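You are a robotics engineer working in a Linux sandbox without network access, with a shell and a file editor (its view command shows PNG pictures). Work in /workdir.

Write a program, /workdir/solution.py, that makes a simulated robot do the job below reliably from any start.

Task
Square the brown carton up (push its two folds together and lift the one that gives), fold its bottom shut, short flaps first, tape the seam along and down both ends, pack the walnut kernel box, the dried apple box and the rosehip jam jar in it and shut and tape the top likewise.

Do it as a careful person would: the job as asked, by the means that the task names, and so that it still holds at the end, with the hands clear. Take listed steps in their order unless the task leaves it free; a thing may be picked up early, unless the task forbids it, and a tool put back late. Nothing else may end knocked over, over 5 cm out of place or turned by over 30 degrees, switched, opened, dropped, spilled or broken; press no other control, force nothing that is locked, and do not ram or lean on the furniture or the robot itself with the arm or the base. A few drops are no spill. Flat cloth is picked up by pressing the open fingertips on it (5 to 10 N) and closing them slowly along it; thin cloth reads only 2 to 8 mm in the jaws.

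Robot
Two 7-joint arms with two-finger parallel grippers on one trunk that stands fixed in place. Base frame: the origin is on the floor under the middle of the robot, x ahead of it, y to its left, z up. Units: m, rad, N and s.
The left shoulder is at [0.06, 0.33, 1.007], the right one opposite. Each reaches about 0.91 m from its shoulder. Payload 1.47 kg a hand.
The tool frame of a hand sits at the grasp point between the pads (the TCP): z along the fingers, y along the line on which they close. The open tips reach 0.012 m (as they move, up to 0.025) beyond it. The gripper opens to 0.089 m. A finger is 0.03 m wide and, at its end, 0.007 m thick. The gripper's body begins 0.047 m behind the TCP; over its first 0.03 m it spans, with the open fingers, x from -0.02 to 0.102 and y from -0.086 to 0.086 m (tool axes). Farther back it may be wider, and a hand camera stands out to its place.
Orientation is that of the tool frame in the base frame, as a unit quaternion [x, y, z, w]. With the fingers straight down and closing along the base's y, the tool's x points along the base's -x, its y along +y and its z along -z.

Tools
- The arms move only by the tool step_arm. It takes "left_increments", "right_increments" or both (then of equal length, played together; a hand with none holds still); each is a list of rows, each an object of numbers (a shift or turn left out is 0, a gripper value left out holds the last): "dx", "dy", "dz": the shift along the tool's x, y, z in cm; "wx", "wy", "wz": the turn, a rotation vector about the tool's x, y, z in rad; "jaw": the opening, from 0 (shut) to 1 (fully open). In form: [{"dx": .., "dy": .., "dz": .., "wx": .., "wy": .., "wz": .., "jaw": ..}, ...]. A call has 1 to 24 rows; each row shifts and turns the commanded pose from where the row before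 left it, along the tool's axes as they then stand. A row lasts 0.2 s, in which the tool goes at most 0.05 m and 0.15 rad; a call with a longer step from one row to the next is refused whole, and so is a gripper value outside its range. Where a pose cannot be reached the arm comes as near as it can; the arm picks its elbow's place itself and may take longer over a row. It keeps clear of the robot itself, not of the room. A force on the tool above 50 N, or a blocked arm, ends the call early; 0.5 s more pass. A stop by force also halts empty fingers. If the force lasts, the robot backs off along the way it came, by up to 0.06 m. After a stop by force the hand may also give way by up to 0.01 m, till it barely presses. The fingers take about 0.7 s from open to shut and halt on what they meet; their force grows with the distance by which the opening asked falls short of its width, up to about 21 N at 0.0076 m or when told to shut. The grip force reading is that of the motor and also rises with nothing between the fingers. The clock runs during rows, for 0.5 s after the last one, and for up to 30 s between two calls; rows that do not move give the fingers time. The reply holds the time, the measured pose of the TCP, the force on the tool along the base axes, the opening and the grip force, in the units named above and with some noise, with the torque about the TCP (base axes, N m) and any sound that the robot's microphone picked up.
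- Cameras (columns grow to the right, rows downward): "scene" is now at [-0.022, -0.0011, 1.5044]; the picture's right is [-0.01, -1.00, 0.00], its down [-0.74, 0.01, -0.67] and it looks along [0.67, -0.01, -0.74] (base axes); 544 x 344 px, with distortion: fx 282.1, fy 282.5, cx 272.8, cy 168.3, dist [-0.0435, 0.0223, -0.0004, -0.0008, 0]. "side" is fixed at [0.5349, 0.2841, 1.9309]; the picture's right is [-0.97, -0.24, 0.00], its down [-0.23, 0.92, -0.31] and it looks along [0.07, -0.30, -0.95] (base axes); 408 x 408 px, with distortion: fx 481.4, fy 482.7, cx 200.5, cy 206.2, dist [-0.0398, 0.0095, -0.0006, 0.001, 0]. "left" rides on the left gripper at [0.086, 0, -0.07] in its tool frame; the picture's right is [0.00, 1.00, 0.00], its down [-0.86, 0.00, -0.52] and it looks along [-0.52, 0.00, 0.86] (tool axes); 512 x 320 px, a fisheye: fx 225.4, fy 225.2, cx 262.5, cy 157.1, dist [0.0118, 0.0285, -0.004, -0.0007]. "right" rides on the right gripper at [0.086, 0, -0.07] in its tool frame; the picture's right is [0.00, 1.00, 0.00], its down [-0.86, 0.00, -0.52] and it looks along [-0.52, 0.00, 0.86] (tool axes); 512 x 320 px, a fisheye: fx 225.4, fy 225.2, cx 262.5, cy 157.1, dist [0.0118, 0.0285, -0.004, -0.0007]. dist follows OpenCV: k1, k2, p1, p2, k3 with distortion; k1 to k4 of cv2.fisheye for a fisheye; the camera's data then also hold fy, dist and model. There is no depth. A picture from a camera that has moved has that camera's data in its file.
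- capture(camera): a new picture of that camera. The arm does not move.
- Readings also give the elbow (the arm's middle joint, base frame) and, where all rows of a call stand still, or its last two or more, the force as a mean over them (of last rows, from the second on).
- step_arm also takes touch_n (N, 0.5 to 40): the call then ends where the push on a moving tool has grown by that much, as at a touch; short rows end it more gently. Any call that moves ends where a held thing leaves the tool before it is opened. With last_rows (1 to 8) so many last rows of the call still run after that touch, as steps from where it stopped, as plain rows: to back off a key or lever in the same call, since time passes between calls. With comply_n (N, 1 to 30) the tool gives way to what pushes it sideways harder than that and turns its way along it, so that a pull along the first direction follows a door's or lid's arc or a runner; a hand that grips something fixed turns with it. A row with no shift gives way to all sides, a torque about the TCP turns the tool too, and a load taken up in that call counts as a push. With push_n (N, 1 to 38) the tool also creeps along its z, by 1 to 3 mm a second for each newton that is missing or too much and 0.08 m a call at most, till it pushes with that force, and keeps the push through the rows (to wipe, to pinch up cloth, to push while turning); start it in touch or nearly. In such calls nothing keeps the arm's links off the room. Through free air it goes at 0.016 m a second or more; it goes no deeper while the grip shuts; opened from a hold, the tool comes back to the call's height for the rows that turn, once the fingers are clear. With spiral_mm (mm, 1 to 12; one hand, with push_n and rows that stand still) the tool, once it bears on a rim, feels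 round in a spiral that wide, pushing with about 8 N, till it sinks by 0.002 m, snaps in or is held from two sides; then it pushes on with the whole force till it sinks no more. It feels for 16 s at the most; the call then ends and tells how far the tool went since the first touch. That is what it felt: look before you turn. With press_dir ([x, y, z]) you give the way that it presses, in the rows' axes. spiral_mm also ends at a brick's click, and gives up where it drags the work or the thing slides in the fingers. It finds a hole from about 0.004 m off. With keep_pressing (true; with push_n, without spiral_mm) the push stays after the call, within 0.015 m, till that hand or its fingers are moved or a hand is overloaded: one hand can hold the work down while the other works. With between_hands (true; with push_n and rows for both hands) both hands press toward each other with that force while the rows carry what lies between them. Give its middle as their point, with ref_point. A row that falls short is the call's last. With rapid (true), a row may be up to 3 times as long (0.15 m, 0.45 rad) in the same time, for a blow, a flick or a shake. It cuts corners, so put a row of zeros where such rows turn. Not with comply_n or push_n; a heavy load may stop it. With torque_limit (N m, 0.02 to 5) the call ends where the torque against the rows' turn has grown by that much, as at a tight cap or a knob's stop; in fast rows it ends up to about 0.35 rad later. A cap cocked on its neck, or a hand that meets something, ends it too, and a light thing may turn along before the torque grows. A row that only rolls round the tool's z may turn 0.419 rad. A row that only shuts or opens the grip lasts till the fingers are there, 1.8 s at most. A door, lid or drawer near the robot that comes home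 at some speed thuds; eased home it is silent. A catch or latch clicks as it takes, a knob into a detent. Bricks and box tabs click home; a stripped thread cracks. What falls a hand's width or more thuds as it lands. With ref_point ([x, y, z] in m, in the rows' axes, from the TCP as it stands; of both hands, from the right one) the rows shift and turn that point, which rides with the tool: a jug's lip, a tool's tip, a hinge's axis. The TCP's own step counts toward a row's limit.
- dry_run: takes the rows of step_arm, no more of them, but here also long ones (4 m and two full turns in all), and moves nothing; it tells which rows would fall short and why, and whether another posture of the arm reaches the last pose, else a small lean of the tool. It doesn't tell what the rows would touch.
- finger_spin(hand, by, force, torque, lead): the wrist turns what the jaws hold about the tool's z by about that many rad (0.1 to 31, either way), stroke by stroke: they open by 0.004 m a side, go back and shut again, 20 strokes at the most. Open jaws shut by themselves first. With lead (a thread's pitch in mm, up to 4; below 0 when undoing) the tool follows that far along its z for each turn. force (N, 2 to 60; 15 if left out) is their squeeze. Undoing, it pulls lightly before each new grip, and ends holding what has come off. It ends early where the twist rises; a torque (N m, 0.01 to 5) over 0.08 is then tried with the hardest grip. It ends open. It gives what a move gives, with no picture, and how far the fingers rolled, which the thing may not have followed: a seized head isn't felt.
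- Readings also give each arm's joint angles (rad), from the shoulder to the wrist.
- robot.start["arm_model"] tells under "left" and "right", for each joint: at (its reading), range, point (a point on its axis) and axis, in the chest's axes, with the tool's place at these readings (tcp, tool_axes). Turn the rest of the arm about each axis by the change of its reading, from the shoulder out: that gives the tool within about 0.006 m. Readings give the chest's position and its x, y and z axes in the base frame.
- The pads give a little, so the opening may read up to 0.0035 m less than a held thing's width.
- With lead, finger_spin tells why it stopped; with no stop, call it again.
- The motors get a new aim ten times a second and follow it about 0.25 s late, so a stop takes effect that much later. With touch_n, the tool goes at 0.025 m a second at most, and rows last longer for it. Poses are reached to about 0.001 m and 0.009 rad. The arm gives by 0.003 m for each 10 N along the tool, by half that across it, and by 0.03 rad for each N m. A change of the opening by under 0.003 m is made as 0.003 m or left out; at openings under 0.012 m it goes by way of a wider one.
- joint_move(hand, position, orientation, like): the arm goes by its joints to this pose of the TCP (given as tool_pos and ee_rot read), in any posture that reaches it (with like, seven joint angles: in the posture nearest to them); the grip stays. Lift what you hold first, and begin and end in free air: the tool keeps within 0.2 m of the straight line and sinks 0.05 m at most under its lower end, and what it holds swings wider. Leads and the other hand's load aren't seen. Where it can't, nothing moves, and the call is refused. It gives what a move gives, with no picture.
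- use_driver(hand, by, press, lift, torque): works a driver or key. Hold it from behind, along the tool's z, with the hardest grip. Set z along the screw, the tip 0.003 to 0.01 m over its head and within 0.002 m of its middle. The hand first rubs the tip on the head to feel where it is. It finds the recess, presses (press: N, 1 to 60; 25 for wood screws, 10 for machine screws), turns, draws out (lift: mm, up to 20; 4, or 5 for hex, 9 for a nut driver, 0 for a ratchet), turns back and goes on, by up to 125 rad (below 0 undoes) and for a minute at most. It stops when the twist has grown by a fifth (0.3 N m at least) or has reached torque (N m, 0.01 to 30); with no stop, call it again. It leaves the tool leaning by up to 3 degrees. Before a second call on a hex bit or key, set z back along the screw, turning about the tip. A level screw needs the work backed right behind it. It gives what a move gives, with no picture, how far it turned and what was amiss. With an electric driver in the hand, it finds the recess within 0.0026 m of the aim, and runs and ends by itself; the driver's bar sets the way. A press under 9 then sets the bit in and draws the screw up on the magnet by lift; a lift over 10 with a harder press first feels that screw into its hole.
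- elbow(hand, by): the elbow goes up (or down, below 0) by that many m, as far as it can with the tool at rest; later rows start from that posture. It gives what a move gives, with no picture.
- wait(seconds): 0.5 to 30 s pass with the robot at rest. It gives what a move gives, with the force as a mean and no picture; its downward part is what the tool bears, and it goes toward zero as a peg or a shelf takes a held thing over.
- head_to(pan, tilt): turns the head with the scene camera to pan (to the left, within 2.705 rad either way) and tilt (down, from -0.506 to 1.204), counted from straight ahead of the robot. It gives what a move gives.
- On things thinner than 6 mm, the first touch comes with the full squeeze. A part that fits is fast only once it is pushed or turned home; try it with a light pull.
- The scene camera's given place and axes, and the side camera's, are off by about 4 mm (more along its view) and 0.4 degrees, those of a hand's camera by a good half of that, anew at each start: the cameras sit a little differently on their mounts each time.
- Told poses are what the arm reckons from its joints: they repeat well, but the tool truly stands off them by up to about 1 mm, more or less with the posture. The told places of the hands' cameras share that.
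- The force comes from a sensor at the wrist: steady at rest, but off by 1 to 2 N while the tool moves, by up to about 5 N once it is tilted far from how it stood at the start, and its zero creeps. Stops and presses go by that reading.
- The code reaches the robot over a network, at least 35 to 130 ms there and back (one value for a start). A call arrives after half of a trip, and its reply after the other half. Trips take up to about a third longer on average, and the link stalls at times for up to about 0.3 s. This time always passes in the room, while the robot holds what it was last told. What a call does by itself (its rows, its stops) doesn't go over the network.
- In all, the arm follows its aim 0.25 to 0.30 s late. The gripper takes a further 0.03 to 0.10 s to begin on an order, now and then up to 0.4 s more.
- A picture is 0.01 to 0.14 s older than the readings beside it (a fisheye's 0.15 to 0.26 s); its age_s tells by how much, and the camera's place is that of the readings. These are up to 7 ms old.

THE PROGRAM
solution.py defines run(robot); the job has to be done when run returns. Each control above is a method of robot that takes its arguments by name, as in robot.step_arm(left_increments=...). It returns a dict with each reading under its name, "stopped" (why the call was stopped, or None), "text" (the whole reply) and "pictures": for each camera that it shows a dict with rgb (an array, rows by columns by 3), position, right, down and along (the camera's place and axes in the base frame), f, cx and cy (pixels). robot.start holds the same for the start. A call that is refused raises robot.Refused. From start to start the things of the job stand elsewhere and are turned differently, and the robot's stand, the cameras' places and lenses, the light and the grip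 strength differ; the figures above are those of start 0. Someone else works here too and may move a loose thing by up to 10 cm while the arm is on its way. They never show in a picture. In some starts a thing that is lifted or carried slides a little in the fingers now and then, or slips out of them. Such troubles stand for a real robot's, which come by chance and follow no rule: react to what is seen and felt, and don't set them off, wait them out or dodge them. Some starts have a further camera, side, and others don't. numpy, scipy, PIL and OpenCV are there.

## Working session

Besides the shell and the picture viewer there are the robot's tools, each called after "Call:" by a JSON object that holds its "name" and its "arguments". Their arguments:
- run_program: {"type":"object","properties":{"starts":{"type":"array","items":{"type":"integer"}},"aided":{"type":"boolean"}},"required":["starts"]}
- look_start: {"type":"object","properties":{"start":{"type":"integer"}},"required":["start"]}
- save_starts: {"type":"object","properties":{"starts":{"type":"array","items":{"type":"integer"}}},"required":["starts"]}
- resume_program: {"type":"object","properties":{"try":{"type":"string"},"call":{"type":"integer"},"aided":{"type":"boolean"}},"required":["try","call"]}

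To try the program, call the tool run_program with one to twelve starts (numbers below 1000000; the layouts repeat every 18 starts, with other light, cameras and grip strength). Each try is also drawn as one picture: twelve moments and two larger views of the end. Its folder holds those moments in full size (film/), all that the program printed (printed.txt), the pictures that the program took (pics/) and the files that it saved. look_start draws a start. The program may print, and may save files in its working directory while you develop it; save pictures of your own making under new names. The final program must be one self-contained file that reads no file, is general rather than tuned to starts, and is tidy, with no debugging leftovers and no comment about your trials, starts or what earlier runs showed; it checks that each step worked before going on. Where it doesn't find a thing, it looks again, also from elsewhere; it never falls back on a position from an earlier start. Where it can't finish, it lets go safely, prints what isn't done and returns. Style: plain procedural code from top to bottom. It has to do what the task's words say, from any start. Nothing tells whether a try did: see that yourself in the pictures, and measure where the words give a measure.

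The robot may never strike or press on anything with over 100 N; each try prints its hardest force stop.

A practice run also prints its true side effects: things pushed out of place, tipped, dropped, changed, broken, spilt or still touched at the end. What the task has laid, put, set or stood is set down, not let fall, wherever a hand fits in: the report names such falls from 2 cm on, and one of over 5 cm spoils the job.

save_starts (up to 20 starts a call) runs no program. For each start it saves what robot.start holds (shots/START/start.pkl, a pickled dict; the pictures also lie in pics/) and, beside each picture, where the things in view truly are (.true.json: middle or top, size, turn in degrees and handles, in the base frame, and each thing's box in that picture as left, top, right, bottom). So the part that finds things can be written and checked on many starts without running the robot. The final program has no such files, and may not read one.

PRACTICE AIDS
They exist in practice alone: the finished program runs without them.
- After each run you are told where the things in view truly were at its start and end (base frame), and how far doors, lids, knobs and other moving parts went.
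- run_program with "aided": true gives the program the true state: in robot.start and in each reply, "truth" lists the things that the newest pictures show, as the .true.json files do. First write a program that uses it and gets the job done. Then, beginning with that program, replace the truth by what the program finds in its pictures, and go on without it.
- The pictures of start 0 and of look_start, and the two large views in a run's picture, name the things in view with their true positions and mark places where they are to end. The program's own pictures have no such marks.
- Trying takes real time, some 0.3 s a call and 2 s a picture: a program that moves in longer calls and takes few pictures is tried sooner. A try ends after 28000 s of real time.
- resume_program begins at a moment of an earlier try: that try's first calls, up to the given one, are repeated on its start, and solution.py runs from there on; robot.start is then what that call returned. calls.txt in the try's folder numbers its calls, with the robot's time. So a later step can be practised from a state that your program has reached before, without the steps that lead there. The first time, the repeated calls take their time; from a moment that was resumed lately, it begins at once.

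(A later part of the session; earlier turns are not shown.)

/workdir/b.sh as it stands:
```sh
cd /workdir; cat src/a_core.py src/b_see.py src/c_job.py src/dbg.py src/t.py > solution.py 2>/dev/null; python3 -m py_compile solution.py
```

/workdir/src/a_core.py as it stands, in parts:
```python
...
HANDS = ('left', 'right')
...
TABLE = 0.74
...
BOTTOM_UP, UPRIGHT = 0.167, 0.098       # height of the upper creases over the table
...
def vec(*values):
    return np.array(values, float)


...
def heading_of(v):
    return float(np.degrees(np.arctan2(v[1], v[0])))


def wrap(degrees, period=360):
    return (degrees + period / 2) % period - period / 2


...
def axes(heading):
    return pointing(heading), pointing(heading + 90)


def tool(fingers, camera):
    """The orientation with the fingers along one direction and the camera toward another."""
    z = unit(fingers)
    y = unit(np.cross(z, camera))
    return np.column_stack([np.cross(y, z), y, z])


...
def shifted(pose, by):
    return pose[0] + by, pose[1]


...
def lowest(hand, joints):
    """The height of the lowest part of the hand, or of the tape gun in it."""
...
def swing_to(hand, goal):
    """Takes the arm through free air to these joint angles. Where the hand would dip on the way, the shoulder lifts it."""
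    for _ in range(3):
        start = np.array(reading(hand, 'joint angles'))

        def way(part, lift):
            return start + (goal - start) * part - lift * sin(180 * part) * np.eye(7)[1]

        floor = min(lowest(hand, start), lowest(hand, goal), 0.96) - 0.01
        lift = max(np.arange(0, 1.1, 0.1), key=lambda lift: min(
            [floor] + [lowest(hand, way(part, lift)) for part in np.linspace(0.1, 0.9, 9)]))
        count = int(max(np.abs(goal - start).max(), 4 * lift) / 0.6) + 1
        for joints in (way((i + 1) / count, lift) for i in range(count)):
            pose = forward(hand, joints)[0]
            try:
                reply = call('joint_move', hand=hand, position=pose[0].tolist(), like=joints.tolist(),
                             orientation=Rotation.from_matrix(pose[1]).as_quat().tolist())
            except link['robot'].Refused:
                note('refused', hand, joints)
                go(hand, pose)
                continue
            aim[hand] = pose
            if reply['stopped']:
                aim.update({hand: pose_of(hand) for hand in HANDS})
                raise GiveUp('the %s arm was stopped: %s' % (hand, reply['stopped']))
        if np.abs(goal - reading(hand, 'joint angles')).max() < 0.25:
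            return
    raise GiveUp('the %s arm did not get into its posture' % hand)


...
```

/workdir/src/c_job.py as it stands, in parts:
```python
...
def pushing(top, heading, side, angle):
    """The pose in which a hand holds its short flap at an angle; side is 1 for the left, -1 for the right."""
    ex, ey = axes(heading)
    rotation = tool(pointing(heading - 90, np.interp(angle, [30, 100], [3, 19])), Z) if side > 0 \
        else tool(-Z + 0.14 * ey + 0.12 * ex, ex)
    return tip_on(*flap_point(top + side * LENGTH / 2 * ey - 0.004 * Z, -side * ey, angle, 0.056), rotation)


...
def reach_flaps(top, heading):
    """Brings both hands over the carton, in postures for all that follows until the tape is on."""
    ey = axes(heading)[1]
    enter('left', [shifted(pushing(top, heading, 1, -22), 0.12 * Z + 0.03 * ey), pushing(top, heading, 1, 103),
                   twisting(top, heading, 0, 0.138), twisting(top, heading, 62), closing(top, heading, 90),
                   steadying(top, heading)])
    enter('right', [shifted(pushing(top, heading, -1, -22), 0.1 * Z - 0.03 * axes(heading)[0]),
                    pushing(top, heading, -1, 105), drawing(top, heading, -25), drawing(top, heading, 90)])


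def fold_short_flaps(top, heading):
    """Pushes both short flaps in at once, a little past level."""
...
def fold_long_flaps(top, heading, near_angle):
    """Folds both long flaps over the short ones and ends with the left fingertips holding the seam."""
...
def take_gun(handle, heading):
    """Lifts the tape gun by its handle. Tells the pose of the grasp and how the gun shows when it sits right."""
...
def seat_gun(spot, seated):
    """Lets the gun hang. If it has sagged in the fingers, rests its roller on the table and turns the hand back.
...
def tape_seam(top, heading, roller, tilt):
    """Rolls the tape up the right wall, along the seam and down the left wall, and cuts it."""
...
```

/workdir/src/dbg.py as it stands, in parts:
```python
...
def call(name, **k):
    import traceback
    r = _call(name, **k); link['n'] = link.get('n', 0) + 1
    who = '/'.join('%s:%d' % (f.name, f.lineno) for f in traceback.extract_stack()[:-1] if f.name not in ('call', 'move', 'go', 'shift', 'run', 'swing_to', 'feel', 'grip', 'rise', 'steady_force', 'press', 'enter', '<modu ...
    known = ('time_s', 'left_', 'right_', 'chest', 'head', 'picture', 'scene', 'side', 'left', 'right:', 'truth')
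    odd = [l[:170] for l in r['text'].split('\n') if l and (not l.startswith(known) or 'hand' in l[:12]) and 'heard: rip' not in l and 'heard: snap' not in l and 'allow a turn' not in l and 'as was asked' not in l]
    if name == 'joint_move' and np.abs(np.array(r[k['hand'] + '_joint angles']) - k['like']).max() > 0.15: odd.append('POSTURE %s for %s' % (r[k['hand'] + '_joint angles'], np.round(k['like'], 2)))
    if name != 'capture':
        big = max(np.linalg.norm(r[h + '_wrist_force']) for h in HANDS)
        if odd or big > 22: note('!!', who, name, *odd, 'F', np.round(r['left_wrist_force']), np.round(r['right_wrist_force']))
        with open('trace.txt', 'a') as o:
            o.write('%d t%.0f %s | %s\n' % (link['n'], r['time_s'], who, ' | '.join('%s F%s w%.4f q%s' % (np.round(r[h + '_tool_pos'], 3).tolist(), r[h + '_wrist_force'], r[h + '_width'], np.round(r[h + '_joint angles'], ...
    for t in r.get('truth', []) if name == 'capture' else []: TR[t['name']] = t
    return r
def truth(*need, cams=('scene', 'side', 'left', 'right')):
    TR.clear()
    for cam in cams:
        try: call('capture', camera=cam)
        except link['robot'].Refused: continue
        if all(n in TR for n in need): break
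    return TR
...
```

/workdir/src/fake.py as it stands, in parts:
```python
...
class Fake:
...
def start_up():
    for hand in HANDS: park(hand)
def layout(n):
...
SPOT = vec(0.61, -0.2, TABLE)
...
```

Call:
{"name": "run_program", "arguments": {"starts": [36,37,38,39], "aided": true}}

```text
start 36: the program crashed; ended at 18 s after 18 calls; force stops 0; side effects: none; picture: runs/060_start36/film.png
truly, at the start (base frame, m): walnut kernel box middle [0.626, 0.177, 0.769], turned -15.0 degrees; brown carton inside top [0.632, -0.18, 0.813], turned -90.0 degrees; dried apple box middle [0.601, 0.085, 0.767], turned -10.0 degrees; rosehip jam jar middle [0.65, 0.266, 0.781], turned -5.0 degrees; brown carton back bottom flap middle [0.591, -0.32, 0.751], turned to 0.0 degrees (shut 90.0, open 0.0); brown carton front bottom flap middle [0.591, -0.18, 0.742], turned to 0.0 degrees (shut 90.0, open 0.0); brown carton left bottom flap middle [0.595, -0.15, 0.748], turned to 0.0 degrees (shut 90.0, open 0.0); brown carton back wall middle [0.674, -0.32, 0.751], turned to 178.0 degrees (shut 90.0, open 0.0); brown carton left wall middle [0.674, -0.15, 0.748], turned to 2.0 degrees (shut 90.0, open 0.0); produce board middle [0.625, 0.174, 0.744], turned -15.0 degrees; brown carton back top flap middle [0.758, -0.32, 0.751], turned to 0.0 degrees (shut 90.0, open 0.0); brown carton front top flap middle [0.758, -0.18, 0.742], turned to 0.0 degrees (shut 90.0, open 0.0); brown carton left top flap middle [0.754, -0.15, 0.748], turned to 0.0 degrees (shut 90.0, open 0.0); blue tape gun middle [0.719, -0.51, 0.769], turned 0.0 degrees
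truly, at the end (base frame, m): walnut kernel box middle [0.626, 0.177, 0.769], turned -15.0 degrees; brown carton inside top [0.632, -0.18, 0.813], turned -90.0 degrees; dried apple box middle [0.601, 0.085, 0.767], turned -10.0 degrees; rosehip jam jar middle [0.65, 0.266, 0.781], turned -5.0 degrees; brown carton right bottom flap middle [0.594, -0.35, 0.744], turned to -0.0 degrees (shut 90.0, open 0.0); blue tape gun middle [0.719, -0.51, 0.769], turned 0.0 degrees; brown carton back bottom flap middle [0.591, -0.32, 0.751], turned to 0.0 degrees (shut 90.0, open 0.0); brown carton right wall middle [0.674, -0.35, 0.744], turned to 2.0 degrees (shut 90.0, open 0.0); brown carton back wall middle [0.674, -0.32, 0.751], turned to 178.0 degrees (shut 90.0, open 0.0)
truly, parts that move: brown carton back bottom flap turns from 90 (shut) to 0 (open) degrees: 0 at the start, 0 to 0 on the way, 0 at the end; brown carton front bottom flap turns from 90 (shut) to 0 (open) degrees: 0 at the start, 0 to 0 on the way, 0 at the end; brown carton left bottom flap turns from 90 (shut) to 0 (open) degrees: 0 at the start, 0 to 0 on the way, 0 at the end; brown carton back wall turns from 90 (shut) to 0 (open) degrees: 178 at the start, 178 to 178 on the way, 178 at the end; brown carton left wall turns from 90 (shut) to 0 (open) degrees: 2 at the start, 2 to 2 on the way, 2 at the end; brown carton back top flap turns from 90 (shut) to 0 (open) degrees: 0 at the start, 0 to 0 on the way, 0 at the end; brown carton front top flap turns from 90 (shut) to 0 (open) degrees: 0 at the start, 0 to 0 on the way, 0 at the end; brown carton left top flap turns from 90 (shut) to 0 (open) degrees: 0 at the start, 0 to 0 on the way, 0 at the end
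#3 !! start_up:1046/park:396 joint_move POSTURE [0.188, 0.021, -0.195, 1.812, -0.129, 1.457, -1.517] for [-0.23  0.02  0.22  1.81 -0.14  1.46 -1.51] F [-0.0000 -0.0000 0.0000] [-0.0000 0.0000 -0.0000]
Traceback (most recent call last):
  File "solution.py", line 1054, in run
    try: f(robot)
         ~^^^^^^^
  File "solution.py", line 1116, in run
    fold = again(square)
  File "solution.py", line 1085, in again
    try: return f()
                ~^^
  File "solution.py", line 1113, in square
    fold, h = t_flat()
              ~~~~~~^^
  File "solution.py", line 1031, in t_flat
    T = truth(C); h = wrap(T[C]['yaw'] + 90, 180); p = np.array(T[C]['centre']) + FOLD_OFF * axes(h)[1]; p[2] = TABLE
                           ~^^^
KeyError: 'brown carton'

start 37: the program ran to its end; ended at 132 s after 92 calls; force stops 0; side effects: none; picture: runs/060_start37/film.png
truly, at the start (base frame, m): brown carton middle [0.655, -0.252, 0.742], turned -67.0 degrees; walnut kernel box middle [0.689, 0.058, 0.769], turned 137.0 degrees; brown carton inside top [0.616, -0.268, 0.813], turned -67.0 degrees; dried apple box middle [0.754, 0.128, 0.767], turned 142.0 degrees; rosehip jam jar middle [0.626, -0.009, 0.781], turned 147.0 degrees; brown carton left bottom flap middle [0.569, -0.255, 0.748], turned to 0.0 degrees (shut 90.0, open 0.0); brown carton front bottom flap middle [0.577, -0.284, 0.742], turned to 0.0 degrees (shut 90.0, open 0.0); brown carton back bottom flap middle [0.632, -0.413, 0.751], turned to 0.0 degrees (shut 90.0, open 0.0); brown carton left wall middle [0.643, -0.224, 0.748], turned to 2.0 degrees (shut 90.0, open 0.0); brown carton back wall middle [0.709, -0.381, 0.751], turned to 178.0 degrees (shut 90.0, open 0.0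); brown carton left top flap middle [0.717, -0.193, 0.748], turned to 0.0 degrees (shut 90.0, open 0.0); brown carton front top flap middle [0.732, -0.219, 0.742], turned to 0.0 degrees (shut 90.0, open 0.0); brown carton back top flap middle [0.786, -0.348, 0.751], turned to 0.0 degrees (shut 90.0, open 0.0); blue tape gun middle [0.687, -0.581, 0.769], turned 7.0 degrees
truly, at the end (base frame, m): brown carton middle [0.561, -0.254, 0.859], turned -36.0 degrees; walnut kernel box middle [0.689, 0.058, 0.769], turned 137.0 degrees; brown carton inside top [0.603, -0.195, 0.901], turned -36.0 degrees; dried apple box middle [0.754, 0.128, 0.767], turned 142.0 degrees; rosehip jam jar middle [0.626, -0.009, 0.781], turned 147.0 degrees; brown carton left bottom flap middle [0.526, -0.139, 0.939], turned to 0.0 degrees (shut 90.0, open 0.0); brown carton left wall middle [0.526, -0.139, 0.859], turned to 85.0 degrees (shut 90.0, open 0.0); brown carton front bottom flap middle [0.561, -0.254, 0.943], turned to 0.0 degrees (shut 90.0, open 0.0); brown carton back bottom flap middle [0.655, -0.145, 0.943], turned to -0.2 degrees (shut 90.0, open 0.0); brown carton back wall middle [0.655, -0.145, 0.859], turned to 95.0 degrees (shut 90.0, open 0.0); brown carton left top flap middle [0.526, -0.139, 0.779], turned to 0.0 degrees (shut 90.0, open 0.0); brown carton right bottom flap middle [0.69, -0.259, 0.939], turned to -0.0 degrees (shut 90.0, open 0.0); blue tape gun middle [0.687, -0.581, 0.769], turned 7.0 degrees; brown carton front top flap middle [0.561, -0.253, 0.775], turned to 0.2 degrees (shut 90.0, open 0.0); brown carton right wall middle [0.691, -0.259, 0.859], turned to 85.0 degrees (shut 90.0, open 0.0); brown carton back top flap middle [0.655, -0.145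, 0.775], turned to 0.0 degrees (shut 90.0, open 0.0)
truly, parts that move: brown carton left bottom flap turns from 90 (shut) to 0 (open) degrees: 0 at the start, 0 to 0 on the way, 0 at the end; brown carton front bottom flap turns from 90 (shut) to 0 (open) degrees: 0 at the start, 0 to 0.2 on the way, 0 at the end; brown carton back bottom flap turns from 90 (shut) to 0 (open) degrees: 0 at the start, -1.6 to 0.1 on the way, -0.2 at the end; brown carton left wall turns from 90 (shut) to 0 (open) degrees: 2 at the start, 2 to 135 on the way, 85 at the end; brown carton back wall turns from 90 (shut) to 0 (open) degrees: 178 at the start, 45 to 178 on the way, 95 at the end; brown carton left top flap turns from 90 (shut) to 0 (open) degrees: 0 at the start, 0 to 0 on the way, 0 at the end; brown carton front top flap turns from 90 (shut) to 0 (open) degrees: 0 at the start, 0 to 0.2 on the way, 0.2 at the end; brown carton back top flap turns from 90 (shut) to 0 (open) degrees: 0 at the start, 0 to 0 on the way, 0 at the end
#11 !! start_up:1046/park:396 joint_move POSTURE [0.173, 0.0, -0.38, 1.686, -0.3, 1.518, -1.176] for [-0.26 -0.    0.05  1.69 -0.3   1.52 -1.18] F [0.0000 0.0000 0.0000] [0.0000 -0.0000 0.0000]
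#91 enter right 0 -1 None
#91 GIVEUP the right hand cannot reach its work
#92 end th 85.0 [0.561 -0.254 0.859] yaw -36.0 tilt 90

start 38: the program crashed; ended at 17 s after 18 calls; force stops 0; side effects: none; picture: runs/060_start38/film.png
truly, at the start (base frame, m): walnut kernel box middle [0.598, 0.237, 0.769], turned 0.0 degrees; brown carton inside top [0.632, -0.13, 0.813], turned -90.0 degrees; dried apple box middle [0.598, 0.142, 0.767], turned 5.0 degrees; rosehip jam jar middle [0.598, 0.329, 0.781], turned 10.0 degrees; brown carton back bottom flap middle [0.591, -0.27, 0.751], turned to 0.0 degrees (shut 90.0, open 0.0); brown carton front bottom flap middle [0.591, -0.13, 0.742], turned to 0.0 degrees (shut 90.0, open 0.0); brown carton left bottom flap middle [0.595, -0.1, 0.748], turned to 0.0 degrees (shut 90.0, open 0.0); produce board middle [0.598, 0.234, 0.744], turned 0.0 degrees; brown carton back wall middle [0.674, -0.27, 0.751], turned to 178.0 degrees (shut 90.0, open 0.0); brown carton left wall middle [0.674, -0.1, 0.748], turned to 2.0 degrees (shut 90.0, open 0.0); brown carton back top flap middle [0.758, -0.27, 0.751], turned to 0.0 degrees (shut 90.0, open 0.0); brown carton front top flap middle [0.758, -0.13, 0.742], turned to 0.0 degrees (shut 90.0, open 0.0); brown carton left top flap middle [0.754, -0.1, 0.748], turned to 0.0 degrees (shut 90.0, open 0.0); blue tape gun middle [0.719, -0.46, 0.769], turned 0.0 degrees
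truly, at the end (base frame, m): walnut kernel box middle [0.598, 0.237, 0.769], turned 0.0 degrees; brown carton inside top [0.632, -0.13, 0.813], turned -90.0 degrees; dried apple box middle [0.598, 0.142, 0.767], turned 5.0 degrees; rosehip jam jar middle [0.598, 0.329, 0.781], turned 10.0 degrees; blue tape gun middle [0.719, -0.46, 0.769], turned 0.0 degrees; brown carton right bottom flap middle [0.595, -0.3, 0.744], turned to -0.0 degrees (shut 90.0, open 0.0); brown carton back bottom flap middle [0.591, -0.27, 0.751], turned to 0.0 degrees (shut 90.0, open 0.0)
truly, parts that move: brown carton back bottom flap turns from 90 (shut) to 0 (open) degrees: 0 at the start, 0 to 0 on the way, 0 at the end; brown carton front bottom flap turns from 90 (shut) to 0 (open) degrees: 0 at the start, 0 to 0 on the way, 0 at the end; brown carton left bottom flap turns from 90 (shut) to 0 (open) degrees: 0 at the start, 0 to 0 on the way, 0 at the end; brown carton back wall turns from 90 (shut) to 0 (open) degrees: 178 at the start, 178 to 178 on the way, 178 at the end; brown carton left wall turns from 90 (shut) to 0 (open) degrees: 2 at the start, 2 to 2 on the way, 2 at the end; brown carton back top flap turns from 90 (shut) to 0 (open) degrees: 0 at the start, 0 to 0 on the way, 0 at the end; brown carton front top flap turns from 90 (shut) to 0 (open) degrees: 0 at the start, 0 to 0 on the way, 0 at the end; brown carton left top flap turns from 90 (shut) to 0 (open) degrees: 0 at the start, 0 to 0 on the way, 0 at the end
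Traceback (most recent call last):
  File "solution.py", line 1054, in run
    try: f(robot)
         ~^^^^^^^
  File "solution.py", line 1116, in run
    fold = again(square)
  File "solution.py", line 1085, in again
    try: return f()
                ~^^
  File "solution.py", line 1113, in square
    fold, h = t_flat()
              ~~~~~~^^
  File "solution.py", line 1031, in t_flat
    T = truth(C); h = wrap(T[C]['yaw'] + 90, 180); p = np.array(T[C]['centre']) + FOLD_OFF * axes(h)[1]; p[2] = TABLE
                           ~^^^
KeyError: 'brown carton'

start 39: the program ran to its end; ended at 131 s after 91 calls; force stops 0; side effects: none; picture: runs/060_start39/film.png
truly, at the start (base frame, m): brown carton middle [0.642, -0.224, 0.742], turned -78.0 degrees; walnut kernel box middle [0.756, 0.144, 0.769], turned -5.0 degrees; brown carton inside top [0.601, -0.232, 0.813], turned -78.0 degrees; dried apple box middle [0.747, 0.049, 0.767], turned 0.0 degrees; rosehip jam jar middle [0.764, 0.236, 0.781], turned 5.0 degrees; brown carton left bottom flap middle [0.558, -0.21, 0.748], turned to 0.0 degrees (shut 90.0, open 0.0); brown carton front bottom flap middle [0.56, -0.241, 0.742], turned to 0.0 degrees (shut 90.0, open 0.0); brown carton back bottom flap middle [0.588, -0.378, 0.751], turned to 0.0 degrees (shut 90.0, open 0.0); brown carton left wall middle [0.636, -0.194, 0.748], turned to 2.0 degrees (shut 90.0, open 0.0); brown carton back wall middle [0.67, -0.361, 0.751], turned to 178.0 degrees (shut 90.0, open 0.0); brown carton left top flap middle [0.714, -0.178, 0.748], turned to 0.0 degrees (shut 90.0, open 0.0); brown carton front top flap middle [0.724, -0.207, 0.742], turned to 0.0 degrees (shut 90.0, open 0.0);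 brown carton back top flap middle [0.752, -0.344, 0.751], turned to 0.0 degrees (shut 90.0, open 0.0)
truly, at the end (base frame, m): brown carton middle [0.563, -0.254, 0.859], turned -36.0 degrees; walnut kernel box middle [0.756, 0.144, 0.769], turned -5.0 degrees; brown carton inside top [0.605, -0.196, 0.901], turned -36.0 degrees; dried apple box middle [0.747, 0.049, 0.767], turned 0.0 degrees; rosehip jam jar middle [0.764, 0.236, 0.781], turned 5.0 degrees; brown carton left bottom flap middle [0.527, -0.139, 0.939], turned to 0.0 degrees (shut 90.0, open 0.0); brown carton left wall middle [0.527, -0.139, 0.859], turned to 85.7 degrees (shut 90.0, open 0.0); brown carton front bottom flap middle [0.563, -0.254, 0.943], turned to 0.1 degrees (shut 90.0, open 0.0); brown carton back bottom flap middle [0.656, -0.144, 0.943], turned to -0.1 degrees (shut 90.0, open 0.0); brown carton back wall middle [0.656, -0.144, 0.859], turned to 94.3 degrees (shut 90.0, open 0.0); brown carton left top flap middle [0.527, -0.139, 0.779], turned to 0.0 degrees (shut 90.0, open 0.0); brown carton right bottom flap middle [0.692, -0.259, 0.939], turned to -0.0 degrees (shut 90.0, open 0.0); brown carton front top flap middle [0.563, -0.254, 0.775], turned to 0.3 degrees (shut 90.0, open 0.0); brown carton right wall middle [0.692, -0.259, 0.859], turned to 85.7 degrees (shut 90.0, open 0.0); brown carton back top flap middle [0.656, -0.144, 0.775], turned to 0.0 degrees (shut 90.0, open 0.0); blue tape gun middle [0.722, -0.546, 0.769], turned 18.0 degrees
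truly, parts that move: brown carton left bottom flap turns from 90 (shut) to 0 (open) degrees: 0 at the start, 0 to 0 on the way, 0 at the end; brown carton front bottom flap turns from 90 (shut) to 0 (open) degrees: 0 at the start, -0.1 to 0.1 on the way, 0.1 at the end; brown carton back bottom flap turns from 90 (shut) to 0 (open) degrees: 0 at the start, -1.7 to 0.5 on the way, -0.1 at the end; brown carton left wall turns from 90 (shut) to 0 (open) degrees: 2 at the start, 2 to 135 on the way, 85.7 at the end; brown carton back wall turns from 90 (shut) to 0 (open) degrees: 178 at the start, 45 to 178 on the way, 94.3 at the end; brown carton left top flap turns from 90 (shut) to 0 (open) degrees: 0 at the start, 0 to 0 on the way, 0 at the end; brown carton front top flap turns from 90 (shut) to 0 (open) degrees: 0 at the start, 0 to 0.3 on the way, 0.3 at the end; brown carton back top flap turns from 90 (shut) to 0 (open) degrees: 0 at the start, 0 to 0 on the way, 0 at the end
#90 enter right 0 -1 None
#90 GIVEUP the right hand cannot reach its work
#91 end th 85.7 [0.563 -0.254 0.859] yaw -36.0 tilt 90
```

```bash
cd /workdir && cat src/fake.py; cat tmp/f3.py; cat tmp/f1.py
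```

```text
import re, pickle, sys, json, traceback
src = open('/workdir/src/a_core.py').read()
job = open('/workdir/src/c_job.py').read()
job = re.sub(r'raise GiveUp\(.*\)', 'pass', job).replace('for _ in range(6):', 'for _ in ():')
exec(compile(src, 'core', 'exec')); exec(compile(job, 'job', 'exec'))
np.set_printoptions(precision=3, suppress=True, linewidth=200)
def note(*a):
    if a[0] == 'enter' and (a[3] < 0.3 or VERB): print('  enter', a[1], a[2], '%.2f' % a[3], np.round(a[4], 1))
VERB = False; link["verbose"] = True
def hand_sph(w, gun=False):
    t = tip_reach(w); s = []
    for g in (1, -1):
        for x in (0.008, -0.008):
            for z in (t - 0.006, t - 0.022, t - 0.038): s.append((x, g * (w / 2 + 0.002), z, 0.007))
        s += [(0, g * (0.024 + 0.42 * w), -0.035, 0.015), (0, g * (0.037 + 0.4 * w), -0.06, 0.014), (0, g * 0.022, -0.075, 0.03), (0, g * 0.018, -0.115, 0.035)]
    s += [(0, 0, z, 0.043) for z in (-0.15, -0.19, -0.24, -0.29)] + [(-0.04, 0, -0.098, 0.02), (0.092, 0, -0.078, 0.02), (0.06, 0, -0.1, 0.012)]
    n0 = len(s)
    if gun: s += [(-x, 0, 0, 0.018) for x in (0, 0.03, 0.06, 0.085)] + [(0.092 + 0.028 * np.cos(a), -0.026 + 0.028 * np.sin(a), 0.003, 0.03) for a in np.arange(6) * 1.047] + [(x, 0.025, z, 0.014) for x in (0.15, 0.175) for z in (-0.014, 0.02)]
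    s = np.array(s); s[n0:, :3] = s[n0:, :3] @ turn(Y, GUN_TILT)
    return s
def arm_sph(h, q, w, gun):
    (p, R), P, A = forward(h, q); s = hand_sph(w, gun); o = [np.c_[p + s[:, :3] @ R.T, s[:, 3]]]
    knee = P[5] + A[4] * ((P[3] - P[5]) @ A[4]) * 0.65
    for a, b, r in ((P[6], P[5], 0.05), (P[5], knee, 0.048), (knee, P[3], 0.055), (P[3], P[2] * 0.7 + P[1] * 0.3, 0.06), (P[2] * 0.7 + P[1] * 0.3, P[1], 0.062)):
        o.append([[*(a + (b - a) * k), r] for k in np.linspace(0, 1, 5)])
    return np.vstack(o), P[3]
def gap(a, b): return (np.linalg.norm(a[:, None, :3] - b[None, :, :3], axis=2) - a[:, None, 3] - b[None, :, 3]).min()
def swivel(h, q):
    _, P, A = forward(h, q); S = P[1]; a = unit(P[5] - S); e = P[3] - S; e = e - a * (e @ a); up = unit(Z - a * a[2]); out = np.cross(up, a) * (1 if h == 'left' else -1)
    return np.degrees(np.arctan2(e @ out, e @ up))
def posture(h, pose, phi, seed):
    q, m = solve(h, pose, np.array(seed, float), 80)
    for _ in range(80):
        (p, R), P, A = forward(h, q); J = np.vstack([np.cross(A, p - P).T, A.T]); n = np.linalg.svd(J)[2][-1]
        d = (swivel(h, q + 0.01 * n) - swivel(h, q)) / 0.01; e = phi - swivel(h, q)
        if abs(e) < 1: break
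        q, m = solve(h, pose, q + n * np.clip(e / d, -0.1, 0.1))
    return q
class Fake:
    class Refused(Exception): pass
    def __init__(s, n=0):
        s.start = pickle.load(open('/workdir/shots/%d/start.pkl' % n, 'rb')); read_arms(s.start)
        s.q = {h: np.array(s.start[h + '_joint angles']) for h in HANDS}; s.w = dict(left=FULL_JAW, right=FULL_JAW)
        s.cmd = {h: forward(h, s.q[h])[0] for h in HANDS}; s.gun = False; s.carton = np.zeros((0, 4)); s.phi = {}; s.log = []; s.things = np.zeros((0, 4))
        link.update(robot=s, reply=s.reply()); aim.update({h: pose_of(h) for h in HANDS})
    def reply(s):
        r = dict(stopped=None, text='snap')
        for h in HANDS:
            p, R = forward(h, s.q[h])[0]
            r.update({h + '_tool_pos': p, h + '_ee_rot': Rotation.from_matrix(R).as_quat(), h + '_wrist_force': np.zeros(3), h + '_wrist_torque': np.zeros(3), h + '_width': s.w[h], h + '_joint angles': s.q[h].copy()})
        return r
    def rate(s, hs, miss, free=False):
        fr = [f for f in traceback.extract_stack() if f.filename == 'job']
        who = '%s:%d' % (fr[0].name[:12], fr[-1].lineno) if fr else '-'
        S = {h: arm_sph(h, s.q[h], s.w[h], s.gun and h == 'right') for h in HANDS}; g = gap(S['left'][0], S['right'][0])
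        for h in hs:
            lo, hi = arms[h]['limits'].T; m = np.minimum(s.q[h] - lo, hi - s.q[h]); a = S[h][0][-25:]
            over = a[a[:, 0] + a[:, 3] > 0.51]; body = a[:-10]
            s.log.append(dict(who=who, h=h, q=s.q[h].copy(), lim=m.min(), j=m.argmin() + 1, miss=miss[h], gap=g, el=S[h][1], low=(over[:, 2] - over[:, 3]).min() - TABLE if len(over) else 1,
                              trunk=(np.hypot(np.maximum(0, a[:, 0] - 0.0), np.maximum(0, np.abs(a[:, 1]) - 0.1)) - a[:, 3])[:-5].min(), things=gap(S[h][0], s.things) if len(s.things) else 1, swing=min(gap(S[h][0], s.carton) if len(s.carton) else 1, (S[h][0][:, 2] - S[h][0][:, 3]).min() - TABLE - 0.03, 0.88 - (S[h][0][:, 0] + S[h][0][:, 3]).max()) if free else 1))
    def step_arm(s, left_increments=None, right_increments=None, **k):
        rows = {h: r for h, r in zip(HANDS, (left_increments, right_increments)) if r}
        for i in range(len(next(iter(rows.values())))):
            miss = {}
            for h in rows:
                r = rows[h][i]; p, R = old = s.cmd[h]
                s.cmd[h] = p + R @ vec(r['dx'], r['dy'], r['dz']) / 100, R @ Rotation.from_rotvec([r['wx'], r['wy'], r['wz']]).as_matrix()
                if 'jaw' in r: s.w[h] = r['jaw'] * FULL_JAW
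                for part in (0.5, 1): s.q[h], miss[h] = solve(h, between(old, s.cmd[h], part), s.q[h])
                if s.phi.get(h) is not None: s.q[h] = posture(h, s.cmd[h], s.phi[h], s.q[h])
            s.rate(rows, miss)
        return s.reply()
    def joint_move(s, hand, position, orientation, like):
        s.cmd[hand] = np.array(position), Rotation.from_quat(orientation).as_matrix()
        q0 = s.q[hand]
        for part in np.linspace(0, 1, 5)[1:]: s.q[hand] = q0 + (np.array(like) - q0) * part; s.rate([hand], {hand: 0}, True)
        return s.reply()
    def elbow(s, hand, by):
        z0 = forward(hand, s.q[hand])[1][3][2]
        for _ in range(60):
            (p, R), P, A = forward(hand, s.q[hand]); J = np.vstack([np.cross(A, p - P).T, A.T]); n = np.linalg.svd(J)[2][-1]
            rise = np.cross(A[:3], P[3] - P[:3])[:, 2] @ n[:3]
            if abs(rise) < 0.01 or (P[3][2] - z0 - by) * by > 0: break
            s.q[hand], _ = solve(hand, s.cmd[hand], s.q[hand] + n * 0.05 * np.sign(rise * by))
        s.rate([hand], {hand: 0}); return s.reply()
    def head_to(s, **k): return s.reply()
    def show(s, only=None, bad=False, tag=''):
        groups = []
        for e in s.log:
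            g = [x for x in groups[-2:] if (x[0]['who'], x[0]['h']) == (e['who'], e['h'])]
            g[0].append(e) if g else groups.append([e])
        for g in groups:
            w = {k: min(e[k] for e in g) for k in ('lim', 'gap', 'low', 'trunk', 'things', 'swing')}; miss = max(e['miss'] for e in g); q4 = min(e['q'][3] for e in g); e = g[-1]
            flags = ''.join(' %s=%.3f' % (k, w[k]) + ('(j%d)' % min(g, key=lambda e: e['lim'])['j'] if k == 'lim' else '') for k, t in dict(lim=0.2, gap=0.015, low=0.03, trunk=0.13, things=0.01, swing=0.03).items() if w[k] < t) + (' MISS=%.3f' % miss if miss > 1e-3 else '') + (' q4=%.2f' % q4 if q4 < 0.7 else '')
            if (only and e['h'] != only) or (bad and not flags) or (not flags and len(g) < 6): continue
            print(tag, e['who'], e['h'][0], ' '.join('%.1f' % x for x in e['q']), 'el', ' '.join('%.2f' % x for x in e['el']), 'phi %.0f' % swivel(e['h'], e['q']), flags)
def feel(hand, by, force=2.0):
    shift(hand, by * 0.5, step=0.02); return True
def take(hand,*a): laden.add(hand); link['robot'].w[hand]=a[1]+0.003
def gun_in_hand(): return vec(12,0)
def state(): pass
def press(*a, **k): return True
def start_up():
    for hand in HANDS: park(hand)
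def layout(n):
    T = {}
    for cam in ('scene', 'side', 'left', 'right'):
        try: T.update({t['name']: t for t in json.load(open('/workdir/shots/%d/pics/000_%s.true.json' % (n, cam)))['things']})
        except FileNotFoundError: pass
    import glob
    for f in glob.glob('/workdir/runs/041_start%d/truth.pkl' % n): T.update(pickle.load(open(f, 'rb')))
    if 'brown carton' in T: h = T['brown carton']['yaw'] + 90; fold = np.array(T['brown carton']['centre']) + 0.1 * axes(h)[1]
    else: b = T['brown carton back wall']; h = heading_of(-np.array(b['axis'])); fold = np.array(b['centre']) + 0.24 * axes(h)[1]
    fold[2] = TABLE
    g = T.get('blue tape gun') or dict(centre=[0.72, -0.55, 0.77], yaw=0); u, v = axes(g['yaw']); p = np.array(g['centre']) - 0.054 * u - 0.019 * v; p[2] = 0.772
    goods = {k: (np.array(T[k]['centre']), T[k]['yaw']) for k in GOODS}
    sph = np.array([[*(c + pointing(y) * d), 0.033] for k, (c, y) in goods.items() for d in ((-0.02, 0.02) if 'box' in k else (0,))])
    return fold, h, (p, g['yaw']), goods, sph
SPOT = vec(0.61, -0.2, TABLE)

def block(c, h, hx, hy, z0, z1):
    ex, ey = axes(h); return np.array([[*(vec(c[0], c[1], z) + ex * a + ey * b), 0.02] for a in np.linspace(-hx + 0.02, hx - 0.02, 5) for b in np.linspace(-hy + 0.02, hy - 0.02, 6) for z in (z0 + 0.02, z1 - 0.02)])
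exec(open('src/fake.py').read())
n=8; R=Fake(n); start_up(); fold,h,gun,goods,things=layout(n); R.carton=block(SPOT,50,0.075,0.1,0.74,0.91)
top=SPOT+UPRIGHT*Z
t=hold_open(top,50); floor=t*(1,1,0)+.746*Z; k='rosehip jam jar'; c,y=goods[k]; pick_up(k,c+.032*Z,y); pack(k,floor,50,0,None); let_flap_go(top,50); R.log=[]
reach_flaps(top,50); fold_short_flaps(top,50); fold_long_flaps(top,50,-39); R.carton=block(SPOT,50,0.075,0.1,0.74,0.84)
hold,seated=take_gun(*gun); R.gun=True; roller,tilt=seat_gun(vec(.66,-.52,TABLE),seated)
tape_seam(top,50,roller,tilt); put_gun_back(hold); R.show(bad=True)
exec(open('src/fake.py').read())
for n in range(18):
    R=Fake(n); start_up()
    fold,h,gun,goods,R.things=layout(n); ex,ey=axes(h)
    print(n,'h %.0f'%h,end=' ')
    try:
        fold=push_folds(fold,h,[g[0] for g in goods.values()]); h=0; print(fold); R.carton=block(fold-0.16*axes(h)[1],h,0.12,0.16,0.74,0.81); overbend_walls(fold); 
        R.carton=block(fold-0.1*axes(h)[1],h,0.12,0.11,0.74,0.885); stand_carton(fold-0.1*axes(h)[1]+0.072*Z,h,SPOT,50)
        top=SPOT+BOTTOM_UP*Z; R.carton=block(SPOT,50,0.075,0.1,0.74,0.98)
        if n==0:
            reach_flaps(top,50); fold_short_flaps(top,50); fold_long_flaps(top,50,0); R.carton=block(SPOT,50,0.075,0.1,0.74,0.91)
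            hold=take_gun(*gun); R.gun=True
            tape_seam(top,50,ROLLER); put_gun_back(hold)
        else: take_gun(*gun)
    except GiveUp as e: print(e)
    R.show('left',True); R.show('right',True)
```

```bash
cd /workdir && cat > tmp/f5.py <<'E'
exec(open('src/fake.py').read())
def hook(*a): pass
def quiet(*a, **k): pass
def note(*a):
    if a[0]=='enter': SC.append('%s%.2f'%(a[1][0],a[3]))
import itertools
R=Fake(8); start_up(); q0={h:R.q[h].copy() for h in HANDS}; fold,h,gun,goods,things=layout(8)
for z,near in ((BOTTOM_UP,0),(UPRIGHT,-39)):
  for dx,dy,h in [(0,0,54),(.02,0,54),(-.02,0,54),(0,.025,54),(0,-.025,54),(0,0,48),(0,0,59),(.015,.015,48),(.015,-.015,58)]:
    SC=[]; R=Fake(8); start_up(); R.log=[]; top=SPOT+vec(dx,dy,z)
    try:
        reach_flaps(top,h); fold_short_flaps(top,h); fold_long_flaps(top,h,near)
        hold,seated=take_gun(*gun); R.gun=True; roller,tilt=seat_gun(vec(.66,-.52,TABLE),seated)
        tape_seam(top,h-3,roller,tilt)
    except Exception as e: SC.append(repr(e)[:40])
    miss={}
    for e in R.log:
        if e['miss']>1e-3 or e['lim']<0.03 or e['gap']<0.005: k=e['who']+e['h'][0]+('M' if e['miss']>1e-3 else 'L%d'%e['j'] if e['lim']<0.03 else 'G'); miss[k]=max(miss.get(k,-1),round(e['miss'] if e['miss']>1e-3 else -e['lim'] if e['lim']<.03 else -e['gap'],3))
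    print(z,dx,dy,h,*SC,{k:float(v) for k,v in miss.items()})
E
time python3 tmp/f5.py
```

```text
0.167 0 0 54 l0.28 r-1.00 GiveUp('the right hand cannot reach its  {}
0.167 0.02 0 54 l0.27 r-1.00 GiveUp('the right hand cannot reach its  {}
0.167 -0.02 0 54 l0.24 r0.36 r0.62 r0.70 r0.23 {}
0.167 0 0.025 54 l0.24 r-1.00 GiveUp('the right hand cannot reach its  {}
0.167 0 -0.025 54 l0.30 r-1.00 GiveUp('the right hand cannot reach its  {}
0.167 0 0 48 l0.28 r0.31 r0.62 r0.70 r0.20 {}
0.167 0 0 59 l0.21 r-1.00 GiveUp('the right hand cannot reach its  {}
0.167 0.015 0.015 48 l0.30 r-1.00 GiveUp('the right hand cannot reach its  {}
0.167 0.015 -0.015 58 l0.29 r-1.00 GiveUp('the right hand cannot reach its  {}
0.098 0 0 54 l0.13 r0.54 r0.62 r0.70 r0.20 {}
0.098 0.02 0 54 l0.17 r0.27 r0.62 r0.70 r0.23 {}
0.098 -0.02 0 54 l0.08 r0.72 r0.62 r0.70 r0.20 {}
0.098 0 0.025 54 l0.10 r0.54 r0.62 r0.70 r0.19 {}
0.098 0 -0.025 54 l0.16 r0.53 r0.62 r0.70 r0.27 {}
0.098 0 0 48 l0.17 r0.69 r0.62 r0.70 r0.13 {}
0.098 0 0 59 l0.10 r0.39 r0.62 r0.70 r0.33 {}
0.098 0.015 0.015 48 l0.13 r0.56 r0.62 r0.70 r0.17 {}
0.098 0.015 -0.015 58 l0.16 r0.13 r0.62 r0.70 r0.34 {}
real	0m38.457s
user	0m34.652s
sys	0m0.321s
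```

```bash
cd /workdir && python3 - <<'E'
p='src/c_job.py'; s=open(p).read()
s=s.replace("else tool(-Z + 0.14 * ey + 0.12 * ex, ex)","else tool(-Z + np.interp(angle, [-22, 0], [0, 0.12]) * ey + np.interp(angle, [20, 70], [0.35, 0.12]) * ex, ex)")
s=s.replace("""[shifted(pushing(top, heading, -1, -22), 0.1 * Z - 0.03 * axes(heading)[0]),
                    pushing(top, heading, -1, 105),""","""[shifted(pushing(top, heading, -1, -22), 0.09 * Z - 0.03 * axes(heading)[0]), pushing(top, heading, -1, 0),
                    pushing(top, heading, -1, 105),""")
open(p,'w').write(s)
p='src/a_core.py'; s=open(p).read()
s=s.replace("lowest(hand, goal), 0.96)","lowest(hand, goal), 1.0)")
open(p,'w').write(s)
p='src/dbg.py'; s=open(p).read()
s=s.replace("""    T = truth(C); h = wrap(T[C]['yaw'] + 90, 180); p = np.array(T[C]['centre']) + FOLD_OFF * axes(h)[1]; p[2] = TABLE
    return p, h
FOLD_OFF = 0.1""","""    T = truth(C + ' left wall')
    for k, off in ((' left wall', 0.07), (' back wall', 0.24), (' right wall', 0.27)):
        if C + k in T:
            b = T[C + k]; h = wrap(heading_of(np.array(b['axis'])), 180); p = np.array(b['centre']) + off * axes(h)[1]; p[2] = TABLE
            return p, h""")
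s=s.replace("if name == 'joint_move' and np.abs","if name == 'joint_move' and abs(k['like'][1]) > 0.1 and np.abs")
open(p,'w').write(s)
E
python3 tmp/f5.py | head -9; sh b.sh
```

```text
0.167 0 0 54 l0.28 r0.88 r0.62 r0.70 r0.21 {}
0.167 0.02 0 54 l0.27 r0.74 r0.62 r0.70 r0.20 {}
0.167 -0.02 0 54 l0.24 r0.89 r0.62 r0.70 r0.23 {}
0.167 0 0.025 54 l0.24 r0.84 r0.62 r0.70 r0.23 {}
0.167 0 -0.025 54 l0.30 r0.88 r0.62 r0.70 r0.23 {}
0.167 0 0 48 l0.28 r0.89 r0.62 r0.70 r0.20 {}
0.167 0 0 59 l0.21 r0.80 r0.62 r0.70 r0.27 {}
0.167 0.015 0.015 48 l0.30 r0.76 r0.62 r0.70 r0.25 {}
0.167 0.015 -0.015 58 l0.29 r0.70 r0.62 r0.70 r0.10 {}
```

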